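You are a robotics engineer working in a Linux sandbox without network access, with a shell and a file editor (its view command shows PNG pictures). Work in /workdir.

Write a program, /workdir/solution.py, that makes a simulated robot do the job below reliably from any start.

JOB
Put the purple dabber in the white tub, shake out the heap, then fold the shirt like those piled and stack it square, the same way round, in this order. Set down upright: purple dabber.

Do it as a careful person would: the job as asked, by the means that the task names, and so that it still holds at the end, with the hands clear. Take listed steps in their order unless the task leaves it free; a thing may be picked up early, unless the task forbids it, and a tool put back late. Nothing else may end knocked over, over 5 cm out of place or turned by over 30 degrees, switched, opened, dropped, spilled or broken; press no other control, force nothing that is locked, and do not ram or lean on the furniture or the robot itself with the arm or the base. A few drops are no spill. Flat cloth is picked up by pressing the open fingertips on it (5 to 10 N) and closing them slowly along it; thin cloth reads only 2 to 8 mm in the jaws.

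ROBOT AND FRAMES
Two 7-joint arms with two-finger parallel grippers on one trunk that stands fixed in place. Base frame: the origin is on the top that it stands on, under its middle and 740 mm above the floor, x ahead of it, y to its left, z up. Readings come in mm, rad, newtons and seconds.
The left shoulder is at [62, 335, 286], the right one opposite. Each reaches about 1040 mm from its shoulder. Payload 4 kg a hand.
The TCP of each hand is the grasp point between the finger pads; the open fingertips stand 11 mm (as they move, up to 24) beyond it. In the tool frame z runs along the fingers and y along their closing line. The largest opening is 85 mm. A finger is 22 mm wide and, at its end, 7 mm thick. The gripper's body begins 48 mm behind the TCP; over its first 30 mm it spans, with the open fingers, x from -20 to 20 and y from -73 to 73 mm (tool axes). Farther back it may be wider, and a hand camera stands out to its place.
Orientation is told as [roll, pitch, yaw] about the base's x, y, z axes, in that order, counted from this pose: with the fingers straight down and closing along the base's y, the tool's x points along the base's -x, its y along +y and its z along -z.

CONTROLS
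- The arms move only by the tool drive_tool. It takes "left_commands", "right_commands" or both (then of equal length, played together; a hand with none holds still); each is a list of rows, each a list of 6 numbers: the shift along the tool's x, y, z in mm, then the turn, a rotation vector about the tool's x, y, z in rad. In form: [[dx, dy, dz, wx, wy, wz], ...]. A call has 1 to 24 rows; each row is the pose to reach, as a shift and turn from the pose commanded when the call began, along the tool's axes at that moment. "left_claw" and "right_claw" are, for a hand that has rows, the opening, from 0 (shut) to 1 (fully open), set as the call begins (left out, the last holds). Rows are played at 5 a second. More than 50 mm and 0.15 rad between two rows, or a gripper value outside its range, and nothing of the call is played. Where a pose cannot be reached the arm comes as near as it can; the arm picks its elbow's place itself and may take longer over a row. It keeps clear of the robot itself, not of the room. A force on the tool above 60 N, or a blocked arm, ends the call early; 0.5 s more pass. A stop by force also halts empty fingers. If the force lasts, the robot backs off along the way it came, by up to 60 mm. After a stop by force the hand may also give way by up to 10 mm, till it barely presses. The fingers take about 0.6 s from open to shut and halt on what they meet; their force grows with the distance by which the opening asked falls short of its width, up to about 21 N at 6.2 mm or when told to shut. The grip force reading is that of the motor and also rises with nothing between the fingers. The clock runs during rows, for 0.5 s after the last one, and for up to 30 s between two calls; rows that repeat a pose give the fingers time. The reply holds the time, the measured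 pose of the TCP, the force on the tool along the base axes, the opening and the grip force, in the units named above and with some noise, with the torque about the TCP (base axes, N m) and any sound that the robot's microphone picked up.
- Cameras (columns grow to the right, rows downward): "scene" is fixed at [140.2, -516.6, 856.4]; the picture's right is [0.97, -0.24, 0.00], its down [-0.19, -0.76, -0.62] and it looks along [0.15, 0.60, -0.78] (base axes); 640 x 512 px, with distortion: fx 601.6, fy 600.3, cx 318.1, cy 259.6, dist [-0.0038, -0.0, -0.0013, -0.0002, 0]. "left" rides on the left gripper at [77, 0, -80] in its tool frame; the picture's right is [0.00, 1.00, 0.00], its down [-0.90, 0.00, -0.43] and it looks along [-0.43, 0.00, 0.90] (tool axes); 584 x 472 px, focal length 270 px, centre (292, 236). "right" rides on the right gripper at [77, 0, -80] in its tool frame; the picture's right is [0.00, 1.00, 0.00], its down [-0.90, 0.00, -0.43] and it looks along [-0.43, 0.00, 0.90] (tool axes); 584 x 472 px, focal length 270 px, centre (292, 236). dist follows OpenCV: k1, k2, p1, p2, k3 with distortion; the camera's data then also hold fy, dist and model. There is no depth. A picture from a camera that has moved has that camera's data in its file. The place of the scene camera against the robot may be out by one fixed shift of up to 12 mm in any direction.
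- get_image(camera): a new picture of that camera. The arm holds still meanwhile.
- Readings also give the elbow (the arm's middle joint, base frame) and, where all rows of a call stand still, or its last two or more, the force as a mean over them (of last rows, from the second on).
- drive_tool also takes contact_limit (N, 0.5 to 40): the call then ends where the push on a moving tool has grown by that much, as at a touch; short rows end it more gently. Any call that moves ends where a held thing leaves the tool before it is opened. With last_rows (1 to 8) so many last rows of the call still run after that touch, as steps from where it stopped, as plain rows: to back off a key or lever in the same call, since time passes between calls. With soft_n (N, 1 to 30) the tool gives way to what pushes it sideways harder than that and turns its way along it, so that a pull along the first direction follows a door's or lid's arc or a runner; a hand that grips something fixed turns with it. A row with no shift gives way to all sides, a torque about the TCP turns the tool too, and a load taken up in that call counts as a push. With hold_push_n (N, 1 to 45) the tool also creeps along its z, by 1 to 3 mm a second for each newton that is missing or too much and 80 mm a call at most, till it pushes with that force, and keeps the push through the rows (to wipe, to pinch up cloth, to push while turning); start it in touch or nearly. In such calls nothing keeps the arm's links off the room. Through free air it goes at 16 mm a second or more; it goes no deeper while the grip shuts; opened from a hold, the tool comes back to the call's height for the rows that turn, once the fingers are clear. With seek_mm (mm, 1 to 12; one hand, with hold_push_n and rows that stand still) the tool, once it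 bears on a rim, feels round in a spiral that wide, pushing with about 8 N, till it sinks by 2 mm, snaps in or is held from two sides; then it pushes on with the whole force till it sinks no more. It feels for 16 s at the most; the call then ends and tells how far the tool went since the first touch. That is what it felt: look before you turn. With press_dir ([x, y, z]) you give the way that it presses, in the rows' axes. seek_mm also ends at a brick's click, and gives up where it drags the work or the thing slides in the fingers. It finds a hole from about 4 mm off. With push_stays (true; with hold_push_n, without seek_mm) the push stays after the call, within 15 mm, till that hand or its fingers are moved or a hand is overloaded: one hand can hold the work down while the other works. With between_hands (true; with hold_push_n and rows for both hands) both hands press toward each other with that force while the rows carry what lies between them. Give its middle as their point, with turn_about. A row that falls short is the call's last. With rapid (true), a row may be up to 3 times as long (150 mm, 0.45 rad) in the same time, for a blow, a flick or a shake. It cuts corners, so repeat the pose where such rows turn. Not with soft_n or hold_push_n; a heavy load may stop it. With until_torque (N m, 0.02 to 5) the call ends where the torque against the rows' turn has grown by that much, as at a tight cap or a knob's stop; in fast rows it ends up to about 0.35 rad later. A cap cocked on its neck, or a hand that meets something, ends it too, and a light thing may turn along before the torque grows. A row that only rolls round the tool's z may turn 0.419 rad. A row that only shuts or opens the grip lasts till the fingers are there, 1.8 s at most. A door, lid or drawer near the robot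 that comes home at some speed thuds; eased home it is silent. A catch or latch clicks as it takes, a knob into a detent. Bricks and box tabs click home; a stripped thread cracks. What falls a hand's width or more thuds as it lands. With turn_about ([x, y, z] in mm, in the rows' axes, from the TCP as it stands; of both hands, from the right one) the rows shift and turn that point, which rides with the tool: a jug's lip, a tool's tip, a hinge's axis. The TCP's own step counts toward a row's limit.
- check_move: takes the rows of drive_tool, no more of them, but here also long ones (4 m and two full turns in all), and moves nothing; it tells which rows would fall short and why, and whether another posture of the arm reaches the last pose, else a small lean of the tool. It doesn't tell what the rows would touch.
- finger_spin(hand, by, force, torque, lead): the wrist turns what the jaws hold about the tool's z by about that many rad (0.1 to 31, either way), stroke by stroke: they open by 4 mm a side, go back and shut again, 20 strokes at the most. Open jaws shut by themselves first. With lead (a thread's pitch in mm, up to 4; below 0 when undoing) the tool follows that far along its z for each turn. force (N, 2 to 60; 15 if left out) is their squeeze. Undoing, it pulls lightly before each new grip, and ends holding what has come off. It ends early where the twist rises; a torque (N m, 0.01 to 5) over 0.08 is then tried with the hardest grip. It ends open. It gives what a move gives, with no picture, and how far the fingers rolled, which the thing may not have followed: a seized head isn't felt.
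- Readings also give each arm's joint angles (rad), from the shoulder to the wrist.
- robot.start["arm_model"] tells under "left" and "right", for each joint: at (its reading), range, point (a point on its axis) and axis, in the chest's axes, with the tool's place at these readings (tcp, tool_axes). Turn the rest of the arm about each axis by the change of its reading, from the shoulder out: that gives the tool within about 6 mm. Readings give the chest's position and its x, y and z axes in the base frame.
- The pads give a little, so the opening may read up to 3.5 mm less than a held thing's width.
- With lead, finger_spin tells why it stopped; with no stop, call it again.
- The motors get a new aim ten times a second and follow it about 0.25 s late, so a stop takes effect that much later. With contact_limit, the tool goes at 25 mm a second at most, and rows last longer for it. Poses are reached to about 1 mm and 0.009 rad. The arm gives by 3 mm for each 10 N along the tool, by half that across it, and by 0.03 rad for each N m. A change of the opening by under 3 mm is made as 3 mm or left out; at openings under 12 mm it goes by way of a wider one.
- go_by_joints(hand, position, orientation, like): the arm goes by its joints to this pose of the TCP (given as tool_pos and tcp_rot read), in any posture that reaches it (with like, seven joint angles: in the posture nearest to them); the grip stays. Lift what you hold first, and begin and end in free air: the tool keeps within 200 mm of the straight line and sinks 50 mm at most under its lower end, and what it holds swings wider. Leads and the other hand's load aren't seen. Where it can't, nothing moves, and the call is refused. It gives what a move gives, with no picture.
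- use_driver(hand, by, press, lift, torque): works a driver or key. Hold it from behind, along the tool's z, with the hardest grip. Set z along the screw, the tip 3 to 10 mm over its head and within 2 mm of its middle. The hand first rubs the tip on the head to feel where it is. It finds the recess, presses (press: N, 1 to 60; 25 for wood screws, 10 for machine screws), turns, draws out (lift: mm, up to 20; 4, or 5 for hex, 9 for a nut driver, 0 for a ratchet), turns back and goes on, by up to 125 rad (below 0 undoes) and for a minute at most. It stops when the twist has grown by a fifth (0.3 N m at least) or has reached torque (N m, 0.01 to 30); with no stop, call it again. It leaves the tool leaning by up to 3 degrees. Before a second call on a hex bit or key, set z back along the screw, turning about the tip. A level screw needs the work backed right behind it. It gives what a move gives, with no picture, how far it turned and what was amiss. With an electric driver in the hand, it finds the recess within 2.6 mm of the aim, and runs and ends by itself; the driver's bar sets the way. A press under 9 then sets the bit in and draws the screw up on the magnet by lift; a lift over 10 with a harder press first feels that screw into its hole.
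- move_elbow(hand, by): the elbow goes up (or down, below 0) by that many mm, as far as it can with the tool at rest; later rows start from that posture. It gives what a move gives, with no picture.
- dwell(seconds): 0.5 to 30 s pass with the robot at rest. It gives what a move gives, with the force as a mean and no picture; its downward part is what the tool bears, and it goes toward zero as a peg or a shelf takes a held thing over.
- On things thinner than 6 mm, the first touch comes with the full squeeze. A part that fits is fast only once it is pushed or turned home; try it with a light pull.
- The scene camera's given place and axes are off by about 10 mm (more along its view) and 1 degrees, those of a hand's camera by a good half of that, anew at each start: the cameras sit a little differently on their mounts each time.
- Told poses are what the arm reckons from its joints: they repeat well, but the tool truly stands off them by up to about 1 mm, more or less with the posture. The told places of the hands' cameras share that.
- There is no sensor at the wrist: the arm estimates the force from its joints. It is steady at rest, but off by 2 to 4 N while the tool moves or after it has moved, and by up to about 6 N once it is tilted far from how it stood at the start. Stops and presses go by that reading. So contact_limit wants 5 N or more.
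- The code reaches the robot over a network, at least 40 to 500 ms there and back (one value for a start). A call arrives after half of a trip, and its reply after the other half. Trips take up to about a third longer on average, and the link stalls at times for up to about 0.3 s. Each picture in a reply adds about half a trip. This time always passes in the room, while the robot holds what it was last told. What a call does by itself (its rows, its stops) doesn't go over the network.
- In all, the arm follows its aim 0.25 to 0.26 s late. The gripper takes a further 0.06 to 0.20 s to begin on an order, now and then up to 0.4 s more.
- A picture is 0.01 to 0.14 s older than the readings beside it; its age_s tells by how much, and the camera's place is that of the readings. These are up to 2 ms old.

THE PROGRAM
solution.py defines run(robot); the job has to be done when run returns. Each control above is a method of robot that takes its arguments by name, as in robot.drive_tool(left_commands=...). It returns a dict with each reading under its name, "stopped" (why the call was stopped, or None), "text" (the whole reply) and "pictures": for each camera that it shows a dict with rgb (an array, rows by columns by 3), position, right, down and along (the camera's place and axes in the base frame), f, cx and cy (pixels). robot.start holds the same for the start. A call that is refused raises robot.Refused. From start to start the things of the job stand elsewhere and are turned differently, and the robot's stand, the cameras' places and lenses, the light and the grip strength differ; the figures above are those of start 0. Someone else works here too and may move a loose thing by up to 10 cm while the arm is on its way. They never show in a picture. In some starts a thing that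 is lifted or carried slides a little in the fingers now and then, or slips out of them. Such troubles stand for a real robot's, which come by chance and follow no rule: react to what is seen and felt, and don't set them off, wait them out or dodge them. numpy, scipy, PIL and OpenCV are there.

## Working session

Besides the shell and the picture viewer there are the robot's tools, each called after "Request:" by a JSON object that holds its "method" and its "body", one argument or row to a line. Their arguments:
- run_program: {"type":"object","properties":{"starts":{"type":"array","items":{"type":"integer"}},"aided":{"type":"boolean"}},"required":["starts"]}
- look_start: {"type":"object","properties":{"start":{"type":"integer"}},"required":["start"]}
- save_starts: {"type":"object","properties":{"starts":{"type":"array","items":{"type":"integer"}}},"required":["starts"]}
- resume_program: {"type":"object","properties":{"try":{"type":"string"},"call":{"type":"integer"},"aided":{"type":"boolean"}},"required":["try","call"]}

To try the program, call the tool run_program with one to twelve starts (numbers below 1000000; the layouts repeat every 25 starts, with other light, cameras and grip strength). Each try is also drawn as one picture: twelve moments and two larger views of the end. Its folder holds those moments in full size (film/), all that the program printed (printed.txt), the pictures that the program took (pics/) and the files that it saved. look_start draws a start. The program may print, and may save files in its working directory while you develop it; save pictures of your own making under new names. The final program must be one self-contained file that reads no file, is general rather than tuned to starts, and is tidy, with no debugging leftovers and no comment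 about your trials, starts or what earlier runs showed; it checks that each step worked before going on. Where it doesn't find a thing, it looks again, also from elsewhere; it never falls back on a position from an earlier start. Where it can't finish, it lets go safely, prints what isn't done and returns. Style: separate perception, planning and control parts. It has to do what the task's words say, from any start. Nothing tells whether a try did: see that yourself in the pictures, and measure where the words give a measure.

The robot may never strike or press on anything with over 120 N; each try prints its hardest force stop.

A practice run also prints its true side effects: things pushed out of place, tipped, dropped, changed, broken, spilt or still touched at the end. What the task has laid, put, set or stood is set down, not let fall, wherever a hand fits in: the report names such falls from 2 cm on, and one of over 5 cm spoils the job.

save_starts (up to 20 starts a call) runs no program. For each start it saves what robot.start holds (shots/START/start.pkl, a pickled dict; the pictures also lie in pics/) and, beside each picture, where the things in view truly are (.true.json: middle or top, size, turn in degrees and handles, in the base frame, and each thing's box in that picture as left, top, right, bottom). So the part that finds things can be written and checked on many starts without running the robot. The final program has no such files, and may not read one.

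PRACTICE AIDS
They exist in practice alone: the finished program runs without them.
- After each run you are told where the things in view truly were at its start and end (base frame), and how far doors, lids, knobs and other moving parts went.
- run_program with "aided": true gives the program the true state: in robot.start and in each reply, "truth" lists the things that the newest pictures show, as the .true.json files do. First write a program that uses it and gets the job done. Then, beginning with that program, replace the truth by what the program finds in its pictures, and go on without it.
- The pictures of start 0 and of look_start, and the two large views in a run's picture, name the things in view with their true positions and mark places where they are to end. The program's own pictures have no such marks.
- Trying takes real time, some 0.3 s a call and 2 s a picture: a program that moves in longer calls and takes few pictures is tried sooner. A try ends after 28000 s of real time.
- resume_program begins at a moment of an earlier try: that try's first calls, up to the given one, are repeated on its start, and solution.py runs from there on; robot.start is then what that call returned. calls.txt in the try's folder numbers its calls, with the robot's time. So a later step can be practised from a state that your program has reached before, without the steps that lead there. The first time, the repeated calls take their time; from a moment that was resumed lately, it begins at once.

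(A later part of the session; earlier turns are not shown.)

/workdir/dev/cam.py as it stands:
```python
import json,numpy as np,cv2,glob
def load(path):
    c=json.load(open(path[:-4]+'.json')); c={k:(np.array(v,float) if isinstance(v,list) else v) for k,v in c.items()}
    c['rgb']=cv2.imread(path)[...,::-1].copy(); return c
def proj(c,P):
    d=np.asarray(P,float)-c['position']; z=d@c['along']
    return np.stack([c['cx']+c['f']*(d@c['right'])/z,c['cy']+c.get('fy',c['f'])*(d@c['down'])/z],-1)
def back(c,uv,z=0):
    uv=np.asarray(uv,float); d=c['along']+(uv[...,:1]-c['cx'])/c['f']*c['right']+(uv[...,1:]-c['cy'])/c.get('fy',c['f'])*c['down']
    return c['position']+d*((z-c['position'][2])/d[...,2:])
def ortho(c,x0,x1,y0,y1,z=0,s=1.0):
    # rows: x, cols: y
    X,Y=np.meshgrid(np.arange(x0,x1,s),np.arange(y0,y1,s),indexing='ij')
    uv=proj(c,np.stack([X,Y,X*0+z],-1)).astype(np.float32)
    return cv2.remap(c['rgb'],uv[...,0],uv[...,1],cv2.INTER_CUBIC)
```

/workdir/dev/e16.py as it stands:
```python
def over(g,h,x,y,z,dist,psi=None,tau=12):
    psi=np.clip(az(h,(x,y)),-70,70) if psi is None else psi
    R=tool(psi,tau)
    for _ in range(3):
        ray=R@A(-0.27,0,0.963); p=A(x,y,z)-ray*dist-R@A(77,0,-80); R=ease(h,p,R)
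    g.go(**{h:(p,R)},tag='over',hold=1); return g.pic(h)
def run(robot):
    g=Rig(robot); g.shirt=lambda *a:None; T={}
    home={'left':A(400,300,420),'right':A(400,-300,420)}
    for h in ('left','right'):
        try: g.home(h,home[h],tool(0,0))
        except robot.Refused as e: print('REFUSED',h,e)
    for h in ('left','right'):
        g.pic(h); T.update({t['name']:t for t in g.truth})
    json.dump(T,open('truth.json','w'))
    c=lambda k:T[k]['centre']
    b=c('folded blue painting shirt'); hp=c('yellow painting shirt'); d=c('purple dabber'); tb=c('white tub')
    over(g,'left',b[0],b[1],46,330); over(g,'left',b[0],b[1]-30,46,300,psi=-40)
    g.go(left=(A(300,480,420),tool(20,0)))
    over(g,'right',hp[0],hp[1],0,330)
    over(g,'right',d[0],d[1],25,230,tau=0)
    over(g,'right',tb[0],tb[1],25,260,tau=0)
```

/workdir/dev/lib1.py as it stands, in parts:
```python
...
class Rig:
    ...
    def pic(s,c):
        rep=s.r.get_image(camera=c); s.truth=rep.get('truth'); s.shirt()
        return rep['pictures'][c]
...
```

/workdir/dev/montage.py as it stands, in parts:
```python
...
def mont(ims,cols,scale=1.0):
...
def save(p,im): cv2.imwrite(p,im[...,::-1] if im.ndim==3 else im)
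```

Request:
{"method": "run_program", "body": {
  "starts": [0,1,2,3,4,5,6,7,8,9,10,11],
  "aided": true
}}

```text
start 0: the program ran to its end; ended at 33 s after 15 calls; force stops 0; side effects: none; picture: runs/019_start0/film.png
truly, at the start (base frame, mm): purple dabber middle [426.0, 232.0, 25.0], turned 113.0 degrees; dabber tub top [441.0, -231.0, 4.0], turned 102.0 degrees; yellow painting shirt middle [246.0, -223.0, 32.0], its own corners (two of the hem, then the upper outer ends) [[242.0, -174.0, 1.0], [267.0, -235.0, 1.0], [298.0, -294.0, 1.0], [184.0, -185.0, 1.0]], the middle of its top edge [270.0, -257.0, 34.0], 19% lying open; white tub middle [441.0, -231.0, 20.0], turned 102.0 degrees; orange dabber middle [405.0, -207.0, 29.0], turned 102.0 degrees
truly, at the end (base frame, mm): purple dabber middle [426.0, 232.0, 25.0], turned 113.0 degrees; dabber tub top [441.0, -231.0, 4.0], turned 102.0 degrees; yellow painting shirt middle [246.0, -223.0, 32.0], its own corners (two of the hem, then the upper outer ends) [[242.0, -174.0, 1.0], [267.0, -235.0, 1.0], [298.0, -294.0, 1.0], [184.0, -185.0, 1.0]], the middle of its top edge [270.0, -257.0, 34.0], 19% lying open; orange dabber middle [405.0, -207.0, 29.0], turned 102.0 degrees; white tub middle [441.0, -231.0, 20.0], turned 102.0 degrees; folded blue painting shirt middle [300.0, 433.0, 35.0], turned 107.0 degrees; shirt tray middle [298.0, 430.0, 7.0], turned 107.0 degrees

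start 1: the program ran to its end; ended at 30 s after 15 calls; force stops 0; side effects: none; picture: runs/019_start1/film.png
truly, at the start (base frame, mm): purple dabber middle [442.0, 99.0, 25.0], turned 70.0 degrees; dabber tub top [460.0, -304.0, 4.0], turned 111.0 degrees; yellow painting shirt middle [232.0, -318.0, 32.0], its own corners (two of the hem, then the upper outer ends) [[254.0, -274.0, 1.0], [244.0, -339.0, 1.0], [238.0, -405.0, 1.0], [199.0, -252.0, 1.0]], the middle of its top edge [234.0, -359.0, 34.0], 19% lying open; orange dabber middle [420.0, -286.0, 29.0], turned 111.0 degrees; white tub middle [460.0, -304.0, 20.0], turned 111.0 degrees
truly, at the end (base frame, mm): purple dabber middle [442.0, 99.0, 25.0], turned 70.0 degrees; dabber tub top [460.0, -304.0, 4.0], turned 111.0 degrees; yellow painting shirt middle [232.0, -318.0, 32.0], its own corners (two of the hem, then the upper outer ends) [[254.0, -274.0, 1.0], [244.0, -339.0, 1.0], [238.0, -405.0, 1.0], [199.0, -252.0, 1.0]], the middle of its top edge [234.0, -359.0, 34.0], 19% lying open; orange dabber middle [420.0, -286.0, 29.0], turned 111.0 degrees; white tub middle [460.0, -304.0, 20.0], turned 111.0 degrees; folded blue painting shirt middle [372.0, 306.0, 35.0], turned 90.0 degrees; folded red painting shirt middle [366.0, 306.0, 14.0], turned 89.0 degrees

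start 2: the program ran to its end; ended at 32 s after 15 calls; force stops 0; side effects: none; picture: runs/019_start2/film.png
truly, at the start (base frame, mm): purple dabber middle [435.0, 203.0, 25.0], turned 84.0 degrees; dabber tub top [386.0, -290.0, 4.0], turned 96.0 degrees; yellow painting shirt middle [204.0, -195.0, 32.0], its own corners (two of the hem, then the upper outer ends) [[222.0, -150.0, 1.0], [217.0, -215.0, 1.0], [217.0, -282.0, 1.0], [166.0, -132.0, 1.0]], the middle of its top edge [209.0, -236.0, 34.0], 19% lying open; white tub middle [386.0, -290.0, 20.0], turned 96.0 degrees; orange dabber middle [352.0, -263.0, 29.0], turned 96.0 degrees
truly, at the end (base frame, mm): purple dabber middle [435.0, 203.0, 25.0], turned 84.0 degrees; dabber tub top [386.0, -290.0, 4.0], turned 96.0 degrees; yellow painting shirt middle [204.0, -195.0, 32.0], its own corners (two of the hem, then the upper outer ends) [[222.0, -150.0, 1.0], [217.0, -215.0, 1.0], [217.0, -282.0, 1.0], [166.0, -132.0, 1.0]], the middle of its top edge [209.0, -236.0, 34.0], 19% lying open; orange dabber middle [352.0, -263.0, 29.0], turned 96.0 degrees; white tub middle [386.0, -290.0, 20.0], turned 96.0 degrees; folded blue painting shirt middle [321.0, 409.0, 35.0], turned 103.0 degrees; folded red painting shirt middle [314.0, 401.0, 14.0], turned 102.0 degrees; shirt tray middle [319.0, 407.0, 7.0], turned 103.0 degrees

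start 3: the program ran to its end; ended at 32 s after 15 calls; force stops 0; side effects: none; picture: runs/019_start3/film.png
truly, at the start (base frame, mm): purple dabber middle [463.0, 230.0, 25.0], turned 85.0 degrees; dabber tub top [454.0, -260.0, 4.0], turned 120.0 degrees; yellow painting shirt middle [197.0, -120.0, 32.0], its own corners (two of the hem, then the upper outer ends) [[225.0, -80.0, 1.0], [207.0, -143.0, 1.0], [193.0, -208.0, 1.0], [173.0, -51.0, 1.0]], the middle of its top edge [194.0, -162.0, 34.0], 19% lying open; orange dabber middle [412.0, -248.0, 29.0], turned 120.0 degrees; white tub middle [454.0, -260.0, 20.0], turned 120.0 degrees; folded blue painting shirt middle [385.0, 395.0, 35.0], turned 89.0 degrees
truly, at the end (base frame, mm): purple dabber middle [463.0, 230.0, 25.0], turned 85.0 degrees; dabber tub top [454.0, -260.0, 4.0], turned 120.0 degrees; yellow painting shirt middle [197.0, -120.0, 32.0], its own corners (two of the hem, then the upper outer ends) [[225.0, -80.0, 1.0], [207.0, -143.0, 1.0], [193.0, -208.0, 1.0], [173.0, -51.0, 1.0]], the middle of its top edge [194.0, -162.0, 34.0], 19% lying open; orange dabber middle [412.0, -248.0, 29.0], turned 120.0 degrees; white tub middle [454.0, -260.0, 20.0], turned 120.0 degrees; folded blue painting shirt middle [385.0, 395.0, 35.0], turned 89.0 degrees; folded red painting shirt middle [379.0, 396.0, 14.0], turned 88.0 degrees; shirt tray middle [382.0, 394.0, 7.0], turned 88.0 degrees

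start 4: the program crashed; ended at 16 s after 4 calls; force stops 0; side effects: none; picture: runs/019_start4/film.png
truly, at the start (base frame, mm): purple dabber middle [434.0, -284.0, 25.0], turned 106.0 degrees; dabber tub top [446.0, -738.0, 4.0], turned 68.0 degrees; yellow painting shirt middle [229.0, -641.0, 32.0], its own corners (two of the hem, then the upper outer ends) [[246.0, -595.0, 1.0], [243.0, -661.0, 1.0], [244.0, -727.0, 1.0], [189.0, -579.0, 1.0]], the middle of its top edge [235.0, -682.0, 34.0], 19% lying open; orange dabber middle [429.0, -697.0, 29.0], turned 68.0 degrees; white tub middle [446.0, -738.0, 20.0], turned 68.0 degrees; folded blue painting shirt middle [348.0, -67.0, 35.0], turned 117.0 degrees; folded red painting shirt middle [343.0, -66.0, 14.0], turned 116.0 degrees; shirt tray middle [346.0, -70.0, 7.0], turned 116.0 degrees
truly, at the end (base frame, mm): purple dabber middle [434.0, -284.0, 25.0], turned 106.0 degrees; dabber tub top [446.0, -738.0, 4.0], turned 68.0 degrees; yellow painting shirt middle [229.0, -641.0, 32.0], its own corners (two of the hem, then the upper outer ends) [[246.0, -595.0, 1.0], [243.0, -661.0, 1.0], [244.0, -727.0, 1.0], [189.0, -579.0, 1.0]], the middle of its top edge [235.0, -682.0, 34.0], 19% lying open
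Traceback (most recent call last):
  File "solution.py", line 149, in run
    b=c('folded blue painting shirt'); hp=c('yellow painting shirt'); d=c('purple dabber'); tb=c('white tub')
  File "solution.py", line 148, in <lambda>
    c=lambda k:T[k]['centre']
               ~^^^
KeyError: 'folded blue painting shirt'

start 5: the program ran to its end; ended at 31 s after 15 calls; force stops 0; side effects: none; picture: runs/019_start5/film.png
truly, at the start (base frame, mm): purple dabber middle [441.0, 229.0, 25.0], turned 95.0 degrees; dabber tub top [449.0, -309.0, 4.0], turned 114.0 degrees; yellow painting shirt middle [204.0, -189.0, 32.0], its own corners (two of the hem, then the upper outer ends) [[228.0, -147.0, 1.0], [215.0, -211.0, 1.0], [207.0, -278.0, 1.0], [174.0, -123.0, 1.0]], the middle of its top edge [204.0, -231.0, 34.0], 19% lying open; white tub middle [449.0, -309.0, 20.0], turned 114.0 degrees; orange dabber middle [408.0, -293.0, 29.0], turned 114.0 degrees
truly, at the end (base frame, mm): purple dabber middle [441.0, 229.0, 25.0], turned 95.0 degrees; dabber tub top [449.0, -309.0, 4.0], turned 114.0 degrees; yellow painting shirt middle [204.0, -189.0, 32.0], its own corners (two of the hem, then the upper outer ends) [[228.0, -147.0, 1.0], [215.0, -211.0, 1.0], [207.0, -278.0, 1.0], [174.0, -123.0, 1.0]], the middle of its top edge [204.0, -231.0, 34.0], 19% lying open; orange dabber middle [408.0, -293.0, 29.0], turned 114.0 degrees; white tub middle [449.0, -309.0, 20.0], turned 114.0 degrees; folded blue painting shirt middle [319.0, 386.0, 35.0], turned 89.0 degrees; folded red painting shirt middle [312.0, 387.0, 14.0], turned 88.0 degrees; shirt tray middle [316.0, 385.0, 7.0], turned 88.0 degrees

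start 6: the program ran to its end; ended at 32 s after 15 calls; force stops 0; side effects: none; picture: runs/019_start6/film.png
truly, at the start (base frame, mm): purple dabber middle [460.0, 211.0, 25.0], turned 72.0 degrees; dabber tub top [423.0, -320.0, 4.0], turned 58.0 degrees; yellow painting shirt middle [252.0, -206.0, 32.0], its own corners (two of the hem, then the upper outer ends) [[285.0, -169.0, 1.0], [259.0, -230.0, 1.0], [237.0, -293.0, 1.0], [237.0, -135.0, 1.0]], the middle of its top edge [244.0, -247.0, 34.0], 19% lying open; white tub middle [423.0, -320.0, 20.0], turned 58.0 degrees; orange dabber middle [413.0, -277.0, 29.0], turned 58.0 degrees
truly, at the end (base frame, mm): purple dabber middle [460.0, 211.0, 25.0], turned 72.0 degrees; dabber tub top [423.0, -320.0, 4.0], turned 58.0 degrees; yellow painting shirt middle [252.0, -206.0, 32.0], its own corners (two of the hem, then the upper outer ends) [[285.0, -169.0, 1.0], [259.0, -230.0, 1.0], [237.0, -293.0, 1.0], [237.0, -135.0, 1.0]], the middle of its top edge [244.0, -247.0, 34.0], 19% lying open; orange dabber middle [413.0, -277.0, 29.0], turned 58.0 degrees; white tub middle [423.0, -320.0, 20.0], turned 58.0 degrees; folded blue painting shirt middle [342.0, 412.0, 35.0], turned 96.0 degrees; folded red painting shirt middle [333.0, 406.0, 14.0], turned 95.0 degrees; shirt tray middle [339.0, 410.0, 7.0], turned 96.0 degrees

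start 7: the program ran to its end; ended at 38 s after 15 calls; force stops 0; side effects: none; picture: runs/019_start7/film.png
truly, at the start (base frame, mm): purple dabber middle [359.0, 256.0, 25.0], turned 73.0 degrees; dabber tub top [396.0, -224.0, 4.0], turned 78.0 degrees; yellow painting shirt middle [165.0, -172.0, 32.0], its own corners (two of the hem, then the upper outer ends) [[169.0, -123.0, 1.0], [184.0, -187.0, 1.0], [204.0, -251.0, 1.0], [110.0, -123.0, 1.0]], the middle of its top edge [183.0, -209.0, 34.0], 19% lying open; white tub middle [396.0, -224.0, 20.0], turned 78.0 degrees; orange dabber middle [373.0, -187.0, 29.0], turned 78.0 degrees
truly, at the end (base frame, mm): purple dabber middle [359.0, 256.0, 25.0], turned 73.0 degrees; dabber tub top [396.0, -224.0, 4.0], turned 78.0 degrees; yellow painting shirt middle [165.0, -172.0, 32.0], its own corners (two of the hem, then the upper outer ends) [[169.0, -123.0, 1.0], [184.0, -187.0, 1.0], [204.0, -251.0, 1.0], [110.0, -123.0, 1.0]], the middle of its top edge [183.0, -209.0, 34.0], 19% lying open; orange dabber middle [373.0, -187.0, 29.0], turned 78.0 degrees; white tub middle [396.0, -224.0, 20.0], turned 78.0 degrees; folded blue painting shirt middle [283.0, 477.0, 35.0], turned 82.0 degrees; folded red painting shirt middle [277.0, 484.0, 14.0], turned 81.0 degrees; shirt tray middle [280.0, 476.0, 7.0], turned 82.0 degrees

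start 8: the program ran to its end; ended at 37 s after 15 calls; force stops 0; side effects: none; picture: runs/019_start8/film.png
truly, at the start (base frame, mm): purple dabber middle [358.0, 264.0, 25.0], turned 109.0 degrees; dabber tub top [368.0, -261.0, 4.0], turned 105.0 degrees; yellow painting shirt middle [165.0, -126.0, 32.0], its own corners (two of the hem, then the upper outer ends) [[183.0, -80.0, 1.0], [179.0, -146.0, 1.0], [179.0, -213.0, 1.0], [126.0, -64.0, 1.0]], the middle of its top edge [171.0, -167.0, 34.0], 19% lying open; white tub middle [368.0, -261.0, 20.0], turned 105.0 degrees; orange dabber middle [330.0, -239.0, 29.0], turned 105.0 degrees
truly, at the end (base frame, mm): purple dabber middle [358.0, 264.0, 25.0], turned 109.0 degrees; dabber tub top [368.0, -261.0, 4.0], turned 105.0 degrees; yellow painting shirt middle [165.0, -126.0, 32.0], its own corners (two of the hem, then the upper outer ends) [[183.0, -80.0, 1.0], [179.0, -146.0, 1.0], [179.0, -213.0, 1.0], [126.0, -64.0, 1.0]], the middle of its top edge [171.0, -167.0, 34.0], 19% lying open; orange dabber middle [330.0, -239.0, 29.0], turned 105.0 degrees; white tub middle [368.0, -261.0, 20.0], turned 105.0 degrees; folded blue painting shirt middle [292.0, 460.0, 35.0], turned 83.0 degrees; folded red painting shirt middle [286.0, 466.0, 14.0], turned 82.0 degrees; shirt tray middle [289.0, 459.0, 7.0], turned 82.0 degrees

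start 9: the program ran to its end; ended at 31 s after 15 calls; force stops 0; side effects: none; picture: runs/019_start9/film.png
truly, at the start (base frame, mm): purple dabber middle [385.0, 222.0, 25.0], turned 86.0 degrees; dabber tub top [399.0, -280.0, 4.0], turned 56.0 degrees; yellow painting shirt middle [198.0, -91.0, 32.0], its own corners (two of the hem, then the upper outer ends) [[214.0, -45.0, 1.0], [212.0, -110.0, 1.0], [215.0, -177.0, 1.0], [157.0, -30.0, 1.0]], the middle of its top edge [205.0, -132.0, 34.0], 19% lying open; white tub middle [399.0, -280.0, 20.0], turned 56.0 degrees; orange dabber middle [390.0, -237.0, 29.0], turned 56.0 degrees; folded blue painting shirt middle [316.0, 421.0, 35.0], turned 97.0 degrees; folded red painting shirt middle [308.0, 415.0, 14.0], turned 96.0 degrees
truly, at the end (base frame, mm): purple dabber middle [385.0, 222.0, 25.0], turned 86.0 degrees; dabber tub top [399.0, -280.0, 4.0], turned 56.0 degrees; yellow painting shirt middle [198.0, -91.0, 32.0], its own corners (two of the hem, then the upper outer ends) [[214.0, -45.0, 1.0], [212.0, -110.0, 1.0], [215.0, -177.0, 1.0], [157.0, -30.0, 1.0]], the middle of its top edge [205.0, -132.0, 34.0], 19% lying open; orange dabber middle [390.0, -237.0, 29.0], turned 56.0 degrees; white tub middle [399.0, -280.0, 20.0], turned 56.0 degrees; folded blue painting shirt middle [316.0, 421.0, 35.0], turned 97.0 degrees; folded red painting shirt middle [308.0, 415.0, 14.0], turned 96.0 degrees; shirt tray middle [313.0, 419.0, 7.0], turned 97.0 degrees

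start 10: the program crashed; ended at 18 s after 4 calls; force stops 0; side effects: none; picture: runs/019_start10/film.png
truly, at the start (base frame, mm): purple dabber middle [419.0, -97.0, 25.0], turned 75.0 degrees; dabber tub top [396.0, -623.0, 4.0], turned 120.0 degrees; yellow painting shirt middle [248.0, -492.0, 32.0], its own corners (two of the hem, then the upper outer ends) [[280.0, -455.0, 1.0], [255.0, -516.0, 1.0], [235.0, -579.0, 1.0], [232.0, -421.0, 1.0]], the middle of its top edge [241.0, -533.0, 34.0], 19% lying open; orange dabber middle [353.0, -611.0, 29.0], turned 120.0 degrees; white tub middle [396.0, -623.0, 20.0], turned 120.0 degrees; folded blue painting shirt middle [334.0, 129.0, 35.0], turned 96.0 degrees; folded red painting shirt middle [325.0, 124.0, 14.0], turned 95.0 degrees; shirt tray middle [331.0, 127.0, 7.0], turned 95.0 degrees
truly, at the end (base frame, mm): purple dabber middle [419.0, -97.0, 25.0], turned 75.0 degrees; dabber tub top [396.0, -623.0, 4.0], turned 120.0 degrees; yellow painting shirt middle [248.0, -492.0, 32.0], its own corners (two of the hem, then the upper outer ends) [[280.0, -455.0, 1.0], [255.0, -516.0, 1.0], [235.0, -579.0, 1.0], [232.0, -421.0, 1.0]], the middle of its top edge [241.0, -533.0, 34.0], 19% lying open; folded blue painting shirt middle [334.0, 129.0, 35.0], turned 96.0 degrees; folded red painting shirt middle [325.0, 124.0, 14.0], turned 95.0 degrees
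Traceback (most recent call last):
  File "solution.py", line 149, in run
    b=c('folded blue painting shirt'); hp=c('yellow painting shirt'); d=c('purple dabber'); tb=c('white tub')
                                                                                               ~^^^^^^^^^^^^^
  File "solution.py", line 148, in <lambda>
    c=lambda k:T[k]['centre']
               ~^^^
KeyError: 'white tub'

start 11: the program ran to its end; ended at 29 s after 15 calls; force stops 0; side effects: none; picture: runs/019_start11/film.png
truly, at the start (base frame, mm): purple dabber middle [443.0, 107.0, 25.0], turned 70.0 degrees; dabber tub top [440.0, -438.0, 4.0], turned 91.0 degrees; yellow painting shirt middle [231.0, -251.0, 32.0], its own corners (two of the hem, then the upper outer ends) [[247.0, -205.0, 1.0], [245.0, -270.0, 1.0], [248.0, -337.0, 1.0], [190.0, -190.0, 1.0]], the middle of its top edge [238.0, -292.0, 34.0], 19% lying open; white tub middle [440.0, -438.0, 20.0], turned 91.0 degrees; orange dabber middle [408.0, -407.0, 29.0], turned 91.0 degrees
truly, at the end (base frame, mm): purple dabber middle [443.0, 107.0, 25.0], turned 70.0 degrees; dabber tub top [440.0, -438.0, 4.0], turned 91.0 degrees; yellow painting shirt middle [231.0, -251.0, 32.0], its own corners (two of the hem, then the upper outer ends) [[247.0, -205.0, 1.0], [245.0, -270.0, 1.0], [248.0, -337.0, 1.0], [190.0, -190.0, 1.0]], the middle of its top edge [238.0, -292.0, 34.0], 19% lying open; orange dabber middle [408.0, -407.0, 29.0], turned 91.0 degrees; white tub middle [440.0, -438.0, 20.0], turned 91.0 degrees; folded blue painting shirt middle [327.0, 307.0, 35.0], turned 77.0 degrees; folded red painting shirt middle [322.0, 312.0, 14.0], turned 76.0 degrees
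```

```bash
cd /workdir; ls runs | tail -14; grep -H -E "REFUSED|TEXT" runs/019*/log.txt | cut -c1-250 | head -20
```

```text
017_start0
018_start0
019_start0
019_start1
019_start10
019_start11
019_start2
019_start3
019_start4
019_start5
019_start6
019_start7
019_start8
019_start9
```

```bash
cd /workdir && cat > dev/sv.py <<'EOF'
import sys,glob
from cam import *; from montage import *
ims=[]
for d in sys.argv[1:]:
    fs=sorted(f for f in glob.glob(f'/workdir/runs/{d}/pics/*.png') if not f.split('/')[-1].startswith('000'))
    L,R=load(fs[0]),load(fs[1])
    a=ortho(R,-100,640,-1000,0,0,3.0); b=ortho(L,-100,640,0,800,0,3.0)
    ims.append(lab(np.hstack([a,b]),d))
save('/workdir/viz/s.png',mont(ims,3))
EOF
python3 dev/sv.py 019_start{0,1,2,3,4,5,6,7,8,9,10,11}
```

```text
(no output)
```

View /workdir/viz/s.png

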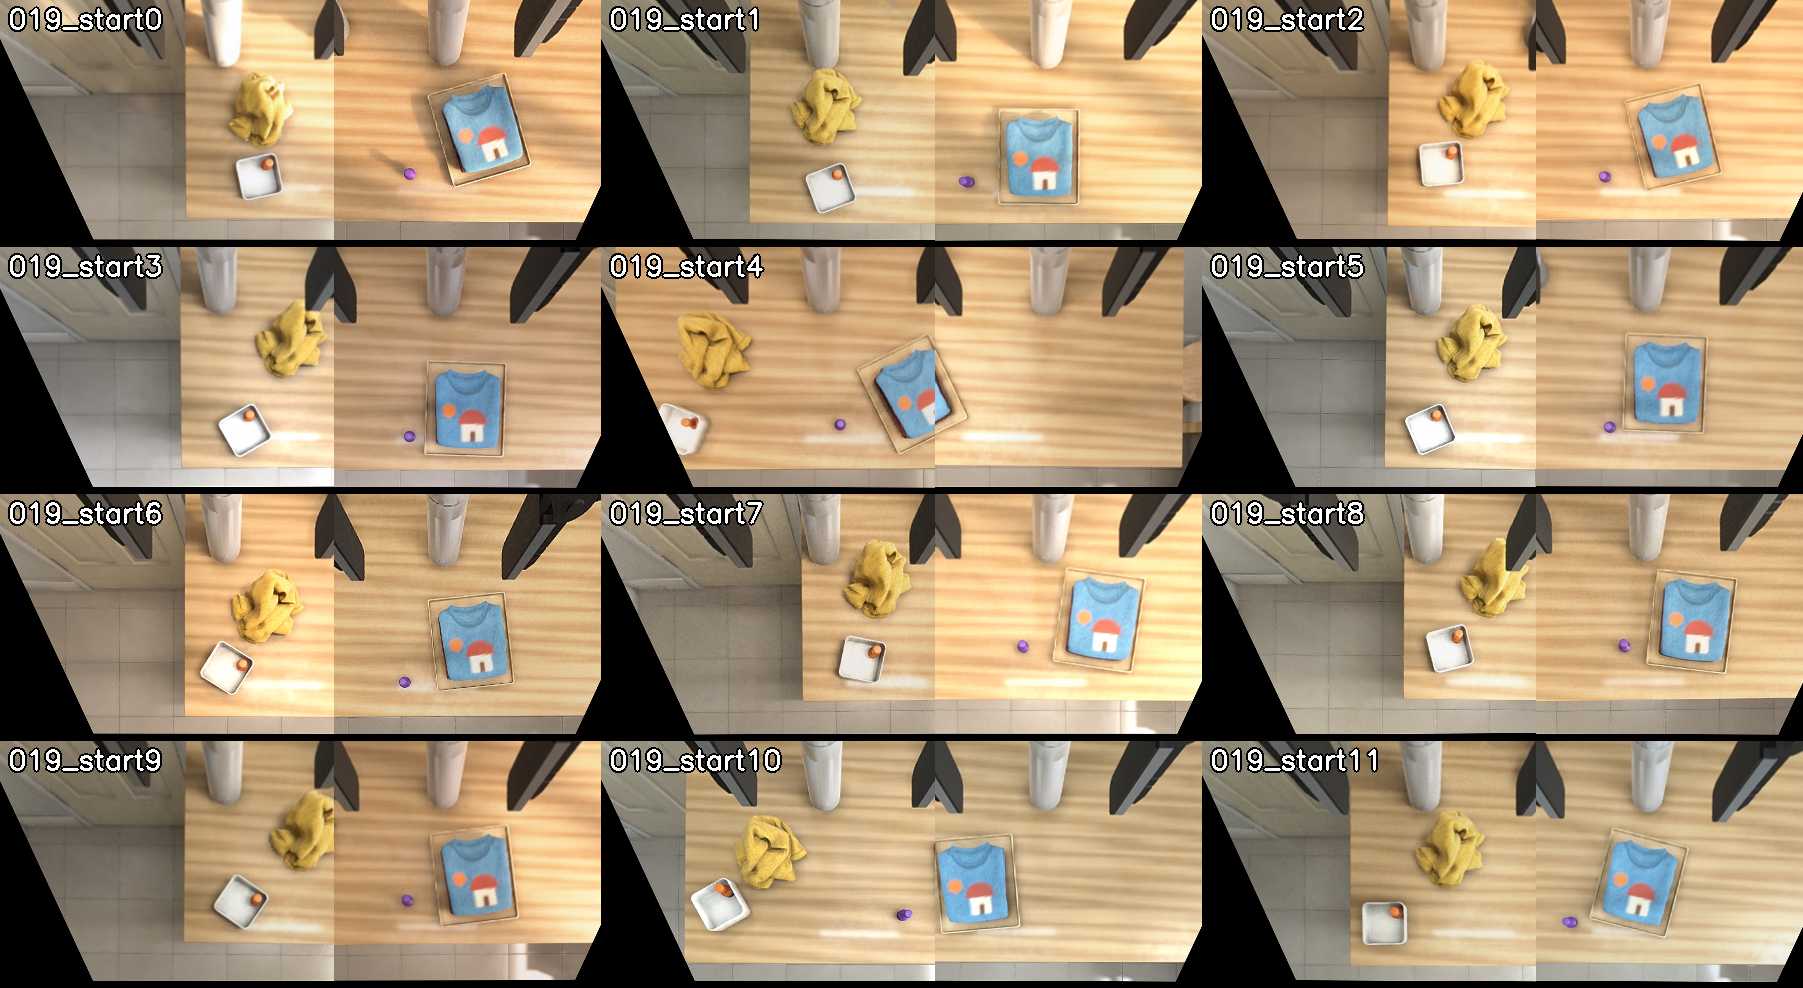

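```bash
cd /workdir && python3 - <<'EOF'
s=open('dev/e16.py').read()
s=s.replace("    c=lambda k:T[k]['centre']\n","    c=lambda k:T[k]['centre']\n    if not all(k in T for k in ('folded blue painting shirt','yellow painting shirt','purple dabber','white tub')): return\n")
s=s.replace("    for h in ('left','right'):\n        g.pic(h)","    T.update({t['name']:t for t in g.truth})\n    for h in ('left','right'):\n        g.pic(h)")
open('dev/e16.py','w').write(s)
EOF
cat dev/lib1.py dev/e16.py > solution.py
```

```text
(no output)
```

Request:
{"method": "run_program", "body": {
  "starts": [13,14,15,16,17,18,19,20,21,22,23,24],
  "aided": true
}}

```text
start 13: the program ran to its end; ended at 32 s after 15 calls; force stops 0; side effects: none; picture: runs/020_start13/film.png
truly, at the start (base frame, mm): purple dabber middle [451.0, 278.0, 25.0], turned 86.0 degrees; dabber tub top [445.0, -89.0, 4.0], turned 74.0 degrees; yellow painting shirt middle [220.0, -171.0, 32.0], its own corners (two of the hem, then the upper outer ends) [[231.0, -124.0, 1.0], [237.0, -189.0, 1.0], [248.0, -255.0, 1.0], [173.0, -116.0, 1.0]], the middle of its top edge [233.0, -211.0, 34.0], 19% lying open; white tub middle [445.0, -89.0, 20.0], turned 74.0 degrees; orange dabber middle [424.0, -50.0, 29.0], turned 74.0 degrees; folded blue painting shirt middle [334.0, 460.0, 35.0], turned 79.0 degrees; folded red painting shirt middle [328.0, 466.0, 14.0], turned 78.0 degrees; shirt tray middle [330.0, 459.0, 7.0], turned 79.0 degrees
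truly, at the end (base frame, mm): purple dabber middle [451.0, 278.0, 25.0], turned 86.0 degrees; dabber tub top [445.0, -89.0, 4.0], turned 74.0 degrees; yellow painting shirt middle [220.0, -171.0, 32.0], its own corners (two of the hem, then the upper outer ends) [[231.0, -124.0, 1.0], [237.0, -189.0, 1.0], [248.0, -255.0, 1.0], [173.0, -116.0, 1.0]], the middle of its top edge [233.0, -211.0, 34.0], 19% lying open; orange dabber middle [424.0, -50.0, 29.0], turned 74.0 degrees; white tub middle [445.0, -89.0, 20.0], turned 74.0 degrees; folded blue painting shirt middle [334.0, 460.0, 35.0], turned 79.0 degrees; folded red painting shirt middle [328.0, 466.0, 14.0], turned 78.0 degrees; shirt tray middle [330.0, 459.0, 7.0], turned 79.0 degrees

start 14: the program ran to its end; ended at 32 s after 15 calls; force stops 0; side effects: none; picture: runs/020_start14/film.png
truly, at the start (base frame, mm): purple dabber middle [346.0, 246.0, 25.0], turned 56.0 degrees; dabber tub top [330.0, -282.0, 4.0], turned 59.0 degrees; yellow painting shirt middle [106.0, -153.0, 32.0], its own corners (two of the hem, then the upper outer ends) [[105.0, -104.0, 1.0], [127.0, -166.0, 1.0], [153.0, -228.0, 1.0], [47.0, -110.0, 1.0]], the middle of its top edge [127.0, -189.0, 34.0], 19% lying open; orange dabber middle [319.0, -240.0, 29.0], turned 59.0 degrees; white tub middle [330.0, -282.0, 20.0], turned 59.0 degrees
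truly, at the end (base frame, mm): purple dabber middle [346.0, 246.0, 25.0], turned 56.0 degrees; dabber tub top [330.0, -282.0, 4.0], turned 59.0 degrees; yellow painting shirt middle [106.0, -153.0, 32.0], its own corners (two of the hem, then the upper outer ends) [[105.0, -104.0, 1.0], [127.0, -166.0, 1.0], [153.0, -228.0, 1.0], [47.0, -110.0, 1.0]], the middle of its top edge [127.0, -189.0, 34.0], 19% lying open; orange dabber middle [319.0, -240.0, 29.0], turned 59.0 degrees; white tub middle [330.0, -282.0, 20.0], turned 59.0 degrees; folded blue painting shirt middle [282.0, 447.0, 35.0], turned 84.0 degrees; folded red painting shirt middle [276.0, 451.0, 14.0], turned 83.0 degrees; shirt tray middle [279.0, 445.0, 7.0], turned 84.0 degrees

start 15: the program ran to its end; ended at 36 s after 15 calls; force stops 0; side effects: none; picture: runs/020_start15/film.png
truly, at the start (base frame, mm): purple dabber middle [427.0, 211.0, 25.0], turned 61.0 degrees; dabber tub top [448.0, -219.0, 4.0], turned 84.0 degrees; yellow painting shirt middle [222.0, -159.0, 32.0], its own corners (two of the hem, then the upper outer ends) [[250.0, -119.0, 1.0], [231.0, -182.0, 1.0], [217.0, -247.0, 1.0], [198.0, -90.0, 1.0]], the middle of its top edge [219.0, -201.0, 34.0], 19% lying open; white tub middle [448.0, -219.0, 20.0], turned 84.0 degrees; orange dabber middle [420.0, -185.0, 29.0], turned 84.0 degrees; folded blue painting shirt middle [305.0, 406.0, 35.0], turned 94.0 degrees
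truly, at the end (base frame, mm): purple dabber middle [427.0, 211.0, 25.0], turned 61.0 degrees; dabber tub top [448.0, -219.0, 4.0], turned 84.0 degrees; yellow painting shirt middle [222.0, -159.0, 32.0], its own corners (two of the hem, then the upper outer ends) [[250.0, -119.0, 1.0], [231.0, -182.0, 1.0], [217.0, -247.0, 1.0], [198.0, -90.0, 1.0]], the middle of its top edge [219.0, -201.0, 34.0], 19% lying open; orange dabber middle [420.0, -185.0, 29.0], turned 84.0 degrees; white tub middle [448.0, -219.0, 20.0], turned 84.0 degrees; folded blue painting shirt middle [305.0, 406.0, 35.0], turned 94.0 degrees; folded red painting shirt middle [296.0, 402.0, 14.0], turned 93.0 degrees; shirt tray middle [302.0, 405.0, 7.0], turned 94.0 degrees

start 16: the program ran to its end; ended at 34 s after 15 calls; force stops 0; side effects: none; picture: runs/020_start16/film.png
truly, at the start (base frame, mm): purple dabber middle [442.0, 209.0, 25.0], turned 50.0 degrees; dabber tub top [479.0, -259.0, 4.0], turned 93.0 degrees; yellow painting shirt middle [218.0, -165.0, 32.0], its own corners (two of the hem, then the upper outer ends) [[215.0, -116.0, 1.0], [239.0, -177.0, 1.0], [267.0, -238.0, 1.0], [157.0, -125.0, 1.0]], the middle of its top edge [241.0, -200.0, 34.0], 19% lying open; orange dabber middle [447.0, -230.0, 29.0], turned 93.0 degrees; white tub middle [479.0, -259.0, 20.0], turned 93.0 degrees
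truly, at the end (base frame, mm): purple dabber middle [442.0, 209.0, 25.0], turned 50.0 degrees; dabber tub top [479.0, -259.0, 4.0], turned 93.0 degrees; yellow painting shirt middle [218.0, -165.0, 32.0], its own corners (two of the hem, then the upper outer ends) [[215.0, -116.0, 1.0], [239.0, -177.0, 1.0], [267.0, -238.0, 1.0], [157.0, -125.0, 1.0]], the middle of its top edge [241.0, -200.0, 34.0], 19% lying open; orange dabber middle [447.0, -230.0, 29.0], turned 93.0 degrees; white tub middle [479.0, -259.0, 20.0], turned 93.0 degrees; folded blue painting shirt middle [382.0, 431.0, 35.0], turned 87.0 degrees; shirt tray middle [379.0, 429.0, 7.0], turned 87.0 degrees

start 17: the program ran to its end; ended at 32 s after 15 calls; force stops 0; side effects: none; picture: runs/020_start17/film.png
truly, at the start (base frame, mm): purple dabber middle [454.0, 223.0, 25.0], turned 81.0 degrees; dabber tub top [389.0, -314.0, 4.0], turned 71.0 degrees; yellow painting shirt middle [174.0, -166.0, 32.0], its own corners (two of the hem, then the upper outer ends) [[181.0, -118.0, 1.0], [192.0, -183.0, 1.0], [208.0, -248.0, 1.0], [122.0, -115.0, 1.0]], the middle of its top edge [189.0, -205.0, 34.0], 19% lying open; orange dabber middle [370.0, -274.0, 29.0], turned 71.0 degrees; white tub middle [389.0, -314.0, 20.0], turned 71.0 degrees
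truly, at the end (base frame, mm): purple dabber middle [454.0, 223.0, 25.0], turned 81.0 degrees; dabber tub top [389.0, -314.0, 4.0], turned 71.0 degrees; yellow painting shirt middle [174.0, -166.0, 32.0], its own corners (two of the hem, then the upper outer ends) [[181.0, -118.0, 1.0], [192.0, -183.0, 1.0], [208.0, -248.0, 1.0], [122.0, -115.0, 1.0]], the middle of its top edge [189.0, -205.0, 34.0], 19% lying open; orange dabber middle [370.0, -274.0, 29.0], turned 71.0 degrees; white tub middle [389.0, -314.0, 20.0], turned 71.0 degrees; folded blue painting shirt middle [302.0, 419.0, 35.0], turned 102.0 degrees; folded red painting shirt middle [295.0, 411.0, 14.0], turned 101.0 degrees; shirt tray middle [300.0, 417.0, 7.0], turned 101.0 degrees

start 18: the program ran to its end; ended at 33 s after 15 calls; force stops 0; side effects: none; picture: runs/020_start18/film.png
truly, at the start (base frame, mm): purple dabber middle [463.0, 217.0, 25.0], turned 109.0 degrees; dabber tub top [347.0, -353.0, 4.0], turned 111.0 degrees; yellow painting shirt middle [177.0, -162.0, 32.0], its own corners (two of the hem, then the upper outer ends) [[196.0, -117.0, 1.0], [188.0, -182.0, 1.0], [189.0, -249.0, 1.0], [140.0, -99.0, 1.0]], the middle of its top edge [182.0, -203.0, 34.0], 19% lying open; orange dabber middle [307.0, -335.0, 29.0], turned 111.0 degrees; white tub middle [347.0, -353.0, 20.0], turned 111.0 degrees
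truly, at the end (base frame, mm): purple dabber middle [463.0, 217.0, 25.0], turned 109.0 degrees; dabber tub top [347.0, -353.0, 4.0], turned 111.0 degrees; yellow painting shirt middle [177.0, -162.0, 32.0], its own corners (two of the hem, then the upper outer ends) [[196.0, -117.0, 1.0], [188.0, -182.0, 1.0], [189.0, -249.0, 1.0], [140.0, -99.0, 1.0]], the middle of its top edge [182.0, -203.0, 34.0], 19% lying open; orange dabber middle [307.0, -335.0, 29.0], turned 111.0 degrees; white tub middle [347.0, -353.0, 20.0], turned 111.0 degrees; folded blue painting shirt middle [337.0, 430.0, 35.0], turned 62.0 degrees; folded red painting shirt middle [333.0, 428.0, 14.0], turned 61.0 degrees; shirt tray middle [333.0, 431.0, 7.0], turned 62.0 degrees

start 19: the program ran to its end; ended at 30 s after 15 calls; force stops 0; side effects: none; picture: runs/020_start19/film.png
truly, at the start (base frame, mm): purple dabber middle [426.0, 208.0, 25.0], turned 71.0 degrees; dabber tub top [441.0, -332.0, 4.0], turned 56.0 degrees; yellow painting shirt middle [187.0, -201.0, 32.0], its own corners (two of the hem, then the upper outer ends) [[191.0, -152.0, 1.0], [206.0, -216.0, 1.0], [227.0, -279.0, 1.0], [132.0, -153.0, 1.0]], the middle of its top edge [205.0, -238.0, 34.0], 19% lying open; orange dabber middle [433.0, -289.0, 29.0], turned 56.0 degrees; white tub middle [441.0, -332.0, 20.0], turned 56.0 degrees
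truly, at the end (base frame, mm): purple dabber middle [426.0, 208.0, 25.0], turned 71.0 degrees; dabber tub top [441.0, -332.0, 4.0], turned 56.0 degrees; yellow painting shirt middle [187.0, -201.0, 32.0], its own corners (two of the hem, then the upper outer ends) [[191.0, -152.0, 1.0], [206.0, -216.0, 1.0], [227.0, -279.0, 1.0], [132.0, -153.0, 1.0]], the middle of its top edge [205.0, -238.0, 34.0], 19% lying open; orange dabber middle [433.0, -289.0, 29.0], turned 56.0 degrees; white tub middle [441.0, -332.0, 20.0], turned 56.0 degrees; folded blue painting shirt middle [322.0, 417.0, 35.0], turned 91.0 degrees; folded red painting shirt middle [315.0, 416.0, 14.0], turned 90.0 degrees; shirt tray middle [319.0, 416.0, 7.0], turned 90.0 degrees

start 20: the program ran to its end; ended at 36 s after 15 calls; force stops 0; side effects: none; picture: runs/020_start20/film.png
truly, at the start (base frame, mm): purple dabber middle [415.0, 199.0, 25.0], turned 81.0 degrees; dabber tub top [459.0, -176.0, 4.0], turned 103.0 degrees; yellow painting shirt middle [220.0, -208.0, 32.0], its own corners (two of the hem, then the upper outer ends) [[254.0, -173.0, 1.0], [225.0, -232.0, 1.0], [200.0, -294.0, 1.0], [208.0, -136.0, 1.0]], the middle of its top edge [209.0, -249.0, 34.0], 19% lying open; white tub middle [459.0, -176.0, 20.0], turned 103.0 degrees; orange dabber middle [421.0, -153.0, 29.0], turned 103.0 degrees; folded blue painting shirt middle [307.0, 424.0, 35.0], turned 81.0 degrees
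truly, at the end (base frame, mm): purple dabber middle [415.0, 199.0, 25.0], turned 81.0 degrees; dabber tub top [459.0, -176.0, 4.0], turned 103.0 degrees; yellow painting shirt middle [220.0, -208.0, 32.0], its own corners (two of the hem, then the upper outer ends) [[254.0, -173.0, 1.0], [225.0, -232.0, 1.0], [200.0, -294.0, 1.0], [208.0, -136.0, 1.0]], the middle of its top edge [209.0, -249.0, 34.0], 19% lying open; orange dabber middle [421.0, -153.0, 29.0], turned 103.0 degrees; white tub middle [459.0, -176.0, 20.0], turned 103.0 degrees; folded blue painting shirt middle [307.0, 424.0, 35.0], turned 81.0 degrees; folded red painting shirt middle [301.0, 431.0, 14.0], turned 80.0 degrees; shirt tray middle [304.0, 423.0, 7.0], turned 81.0 degrees

start 21: the program ran to its end; ended at 34 s after 15 calls; force stops 0; side effects: none; picture: runs/020_start21/film.png
truly, at the start (base frame, mm): purple dabber middle [459.0, 235.0, 25.0], turned 91.0 degrees; dabber tub top [432.0, -143.0, 4.0], turned 86.0 degrees; yellow painting shirt middle [195.0, -200.0, 32.0], its own corners (two of the hem, then the upper outer ends) [[228.0, -165.0, 1.0], [200.0, -224.0, 1.0], [176.0, -286.0, 1.0], [182.0, -128.0, 1.0]], the middle of its top edge [185.0, -241.0, 34.0], 19% lying open; white tub middle [432.0, -143.0, 20.0], turned 86.0 degrees; orange dabber middle [403.0, -110.0, 29.0], turned 86.0 degrees
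truly, at the end (base frame, mm): purple dabber middle [459.0, 235.0, 25.0], turned 91.0 degrees; dabber tub top [432.0, -143.0, 4.0], turned 86.0 degrees; yellow painting shirt middle [195.0, -200.0, 32.0], its own corners (two of the hem, then the upper outer ends) [[228.0, -165.0, 1.0], [200.0, -224.0, 1.0], [176.0, -286.0, 1.0], [182.0, -128.0, 1.0]], the middle of its top edge [185.0, -241.0, 34.0], 19% lying open; orange dabber middle [403.0, -110.0, 29.0], turned 86.0 degrees; white tub middle [432.0, -143.0, 20.0], turned 86.0 degrees; folded blue painting shirt middle [308.0, 401.0, 35.0], turned 92.0 degrees; folded red painting shirt middle [299.0, 399.0, 14.0], turned 91.0 degrees; shirt tray middle [305.0, 399.0, 7.0], turned 91.0 degrees

start 22: the program ran to its end; ended at 33 s after 15 calls; force stops 0; side effects: none; picture: runs/020_start22/film.png
truly, at the start (base frame, mm): purple dabber middle [391.0, 259.0, 25.0], turned 74.0 degrees; dabber tub top [407.0, -197.0, 4.0], turned 88.0 degrees; yellow painting shirt middle [203.0, -142.0, 32.0], its own corners (two of the hem, then the upper outer ends) [[207.0, -93.0, 1.0], [222.0, -157.0, 1.0], [243.0, -220.0, 1.0], [148.0, -94.0, 1.0]], the middle of its top edge [221.0, -179.0, 34.0], 19% lying open; orange dabber middle [377.0, -165.0, 29.0], turned 88.0 degrees; white tub middle [407.0, -197.0, 20.0], turned 88.0 degrees; folded blue painting shirt middle [325.0, 460.0, 35.0], turned 105.0 degrees; folded red painting shirt middle [318.0, 453.0, 14.0], turned 104.0 degrees; shirt tray middle [322.0, 458.0, 7.0], turned 104.0 degrees
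truly, at the end (base frame, mm): purple dabber middle [391.0, 259.0, 25.0], turned 74.0 degrees; dabber tub top [407.0, -197.0, 4.0], turned 88.0 degrees; yellow painting shirt middle [203.0, -142.0, 32.0], its own corners (two of the hem, then the upper outer ends) [[207.0, -93.0, 1.0], [222.0, -157.0, 1.0], [243.0, -220.0, 1.0], [148.0, -94.0, 1.0]], the middle of its top edge [221.0, -179.0, 34.0], 19% lying open; orange dabber middle [377.0, -165.0, 29.0], turned 88.0 degrees; white tub middle [407.0, -197.0, 20.0], turned 88.0 degrees; folded blue painting shirt middle [325.0, 460.0, 35.0], turned 105.0 degrees; folded red painting shirt middle [318.0, 453.0, 14.0], turned 104.0 degrees; shirt tray middle [322.0, 458.0, 7.0], turned 104.0 degrees

start 23: the program ran to its end; ended at 32 s after 15 calls; force stops 0; side effects: none; picture: runs/020_start23/film.png
truly, at the start (base frame, mm): purple dabber middle [432.0, 244.0, 25.0], turned 87.0 degrees; dabber tub top [332.0, -339.0, 4.0], turned 75.0 degrees; yellow painting shirt middle [204.0, -205.0, 32.0], its own corners (two of the hem, then the upper outer ends) [[214.0, -157.0, 1.0], [221.0, -223.0, 1.0], [233.0, -288.0, 1.0], [156.0, -150.0, 1.0]], the middle of its top edge [217.0, -245.0, 34.0], 19% lying open; orange dabber middle [310.0, -301.0, 29.0], turned 75.0 degrees; white tub middle [332.0, -339.0, 20.0], turned 75.0 degrees
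truly, at the end (base frame, mm): purple dabber middle [432.0, 244.0, 25.0], turned 87.0 degrees; dabber tub top [332.0, -339.0, 4.0], turned 75.0 degrees; yellow painting shirt middle [204.0, -205.0, 32.0], its own corners (two of the hem, then the upper outer ends) [[214.0, -157.0, 1.0], [221.0, -223.0, 1.0], [233.0, -288.0, 1.0], [156.0, -150.0, 1.0]], the middle of its top edge [217.0, -245.0, 34.0], 19% lying open; orange dabber middle [310.0, -301.0, 29.0], turned 75.0 degrees; white tub middle [332.0, -339.0, 20.0], turned 75.0 degrees; folded blue painting shirt middle [377.0, 433.0, 35.0], turned 103.0 degrees; folded red painting shirt middle [369.0, 425.0, 14.0], turned 102.0 degrees; shirt tray middle [374.0, 431.0, 7.0], turned 102.0 degrees

start 24: the program ran to its end; ended at 40 s after 15 calls; force stops 0; side effects: none; picture: runs/020_start24/film.png
truly, at the start (base frame, mm): purple dabber middle [435.0, 268.0, 25.0], turned 118.0 degrees; dabber tub top [432.0, -250.0, 4.0], turned 96.0 degrees; yellow painting shirt middle [242.0, -34.0, 32.0], its own corners (two of the hem, then the upper outer ends) [[254.0, 13.0, 1.0], [259.0, -52.0, 1.0], [268.0, -118.0, 1.0], [196.0, 22.0, 1.0]], the middle of its top edge [254.0, -74.0, 34.0], 19% lying open; orange dabber middle [398.0, -222.0, 29.0], turned 96.0 degrees; white tub middle [432.0, -250.0, 20.0], turned 96.0 degrees
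truly, at the end (base frame, mm): purple dabber middle [435.0, 268.0, 25.0], turned 118.0 degrees; dabber tub top [432.0, -250.0, 4.0], turned 96.0 degrees; yellow painting shirt middle [242.0, -34.0, 32.0], its own corners (two of the hem, then the upper outer ends) [[254.0, 13.0, 1.0], [259.0, -52.0, 1.0], [268.0, -118.0, 1.0], [196.0, 22.0, 1.0]], the middle of its top edge [254.0, -74.0, 34.0], 19% lying open; orange dabber middle [398.0, -222.0, 29.0], turned 96.0 degrees; white tub middle [432.0, -250.0, 20.0], turned 96.0 degrees; folded blue painting shirt middle [337.0, 463.0, 35.0], turned 102.0 degrees; folded red painting shirt middle [330.0, 455.0, 14.0], turned 101.0 degrees; shirt tray middle [334.0, 461.0, 7.0], turned 102.0 degrees
```

```bash
cd /workdir; grep -H -E "REFUSED|TEXT" runs/020*/log.txt | cut -c1-250 | head -20; python3 dev/sv.py 020_start{13,14,15,16,17,18,19,20,21,22,23,24}
```

```text
(no output)
```

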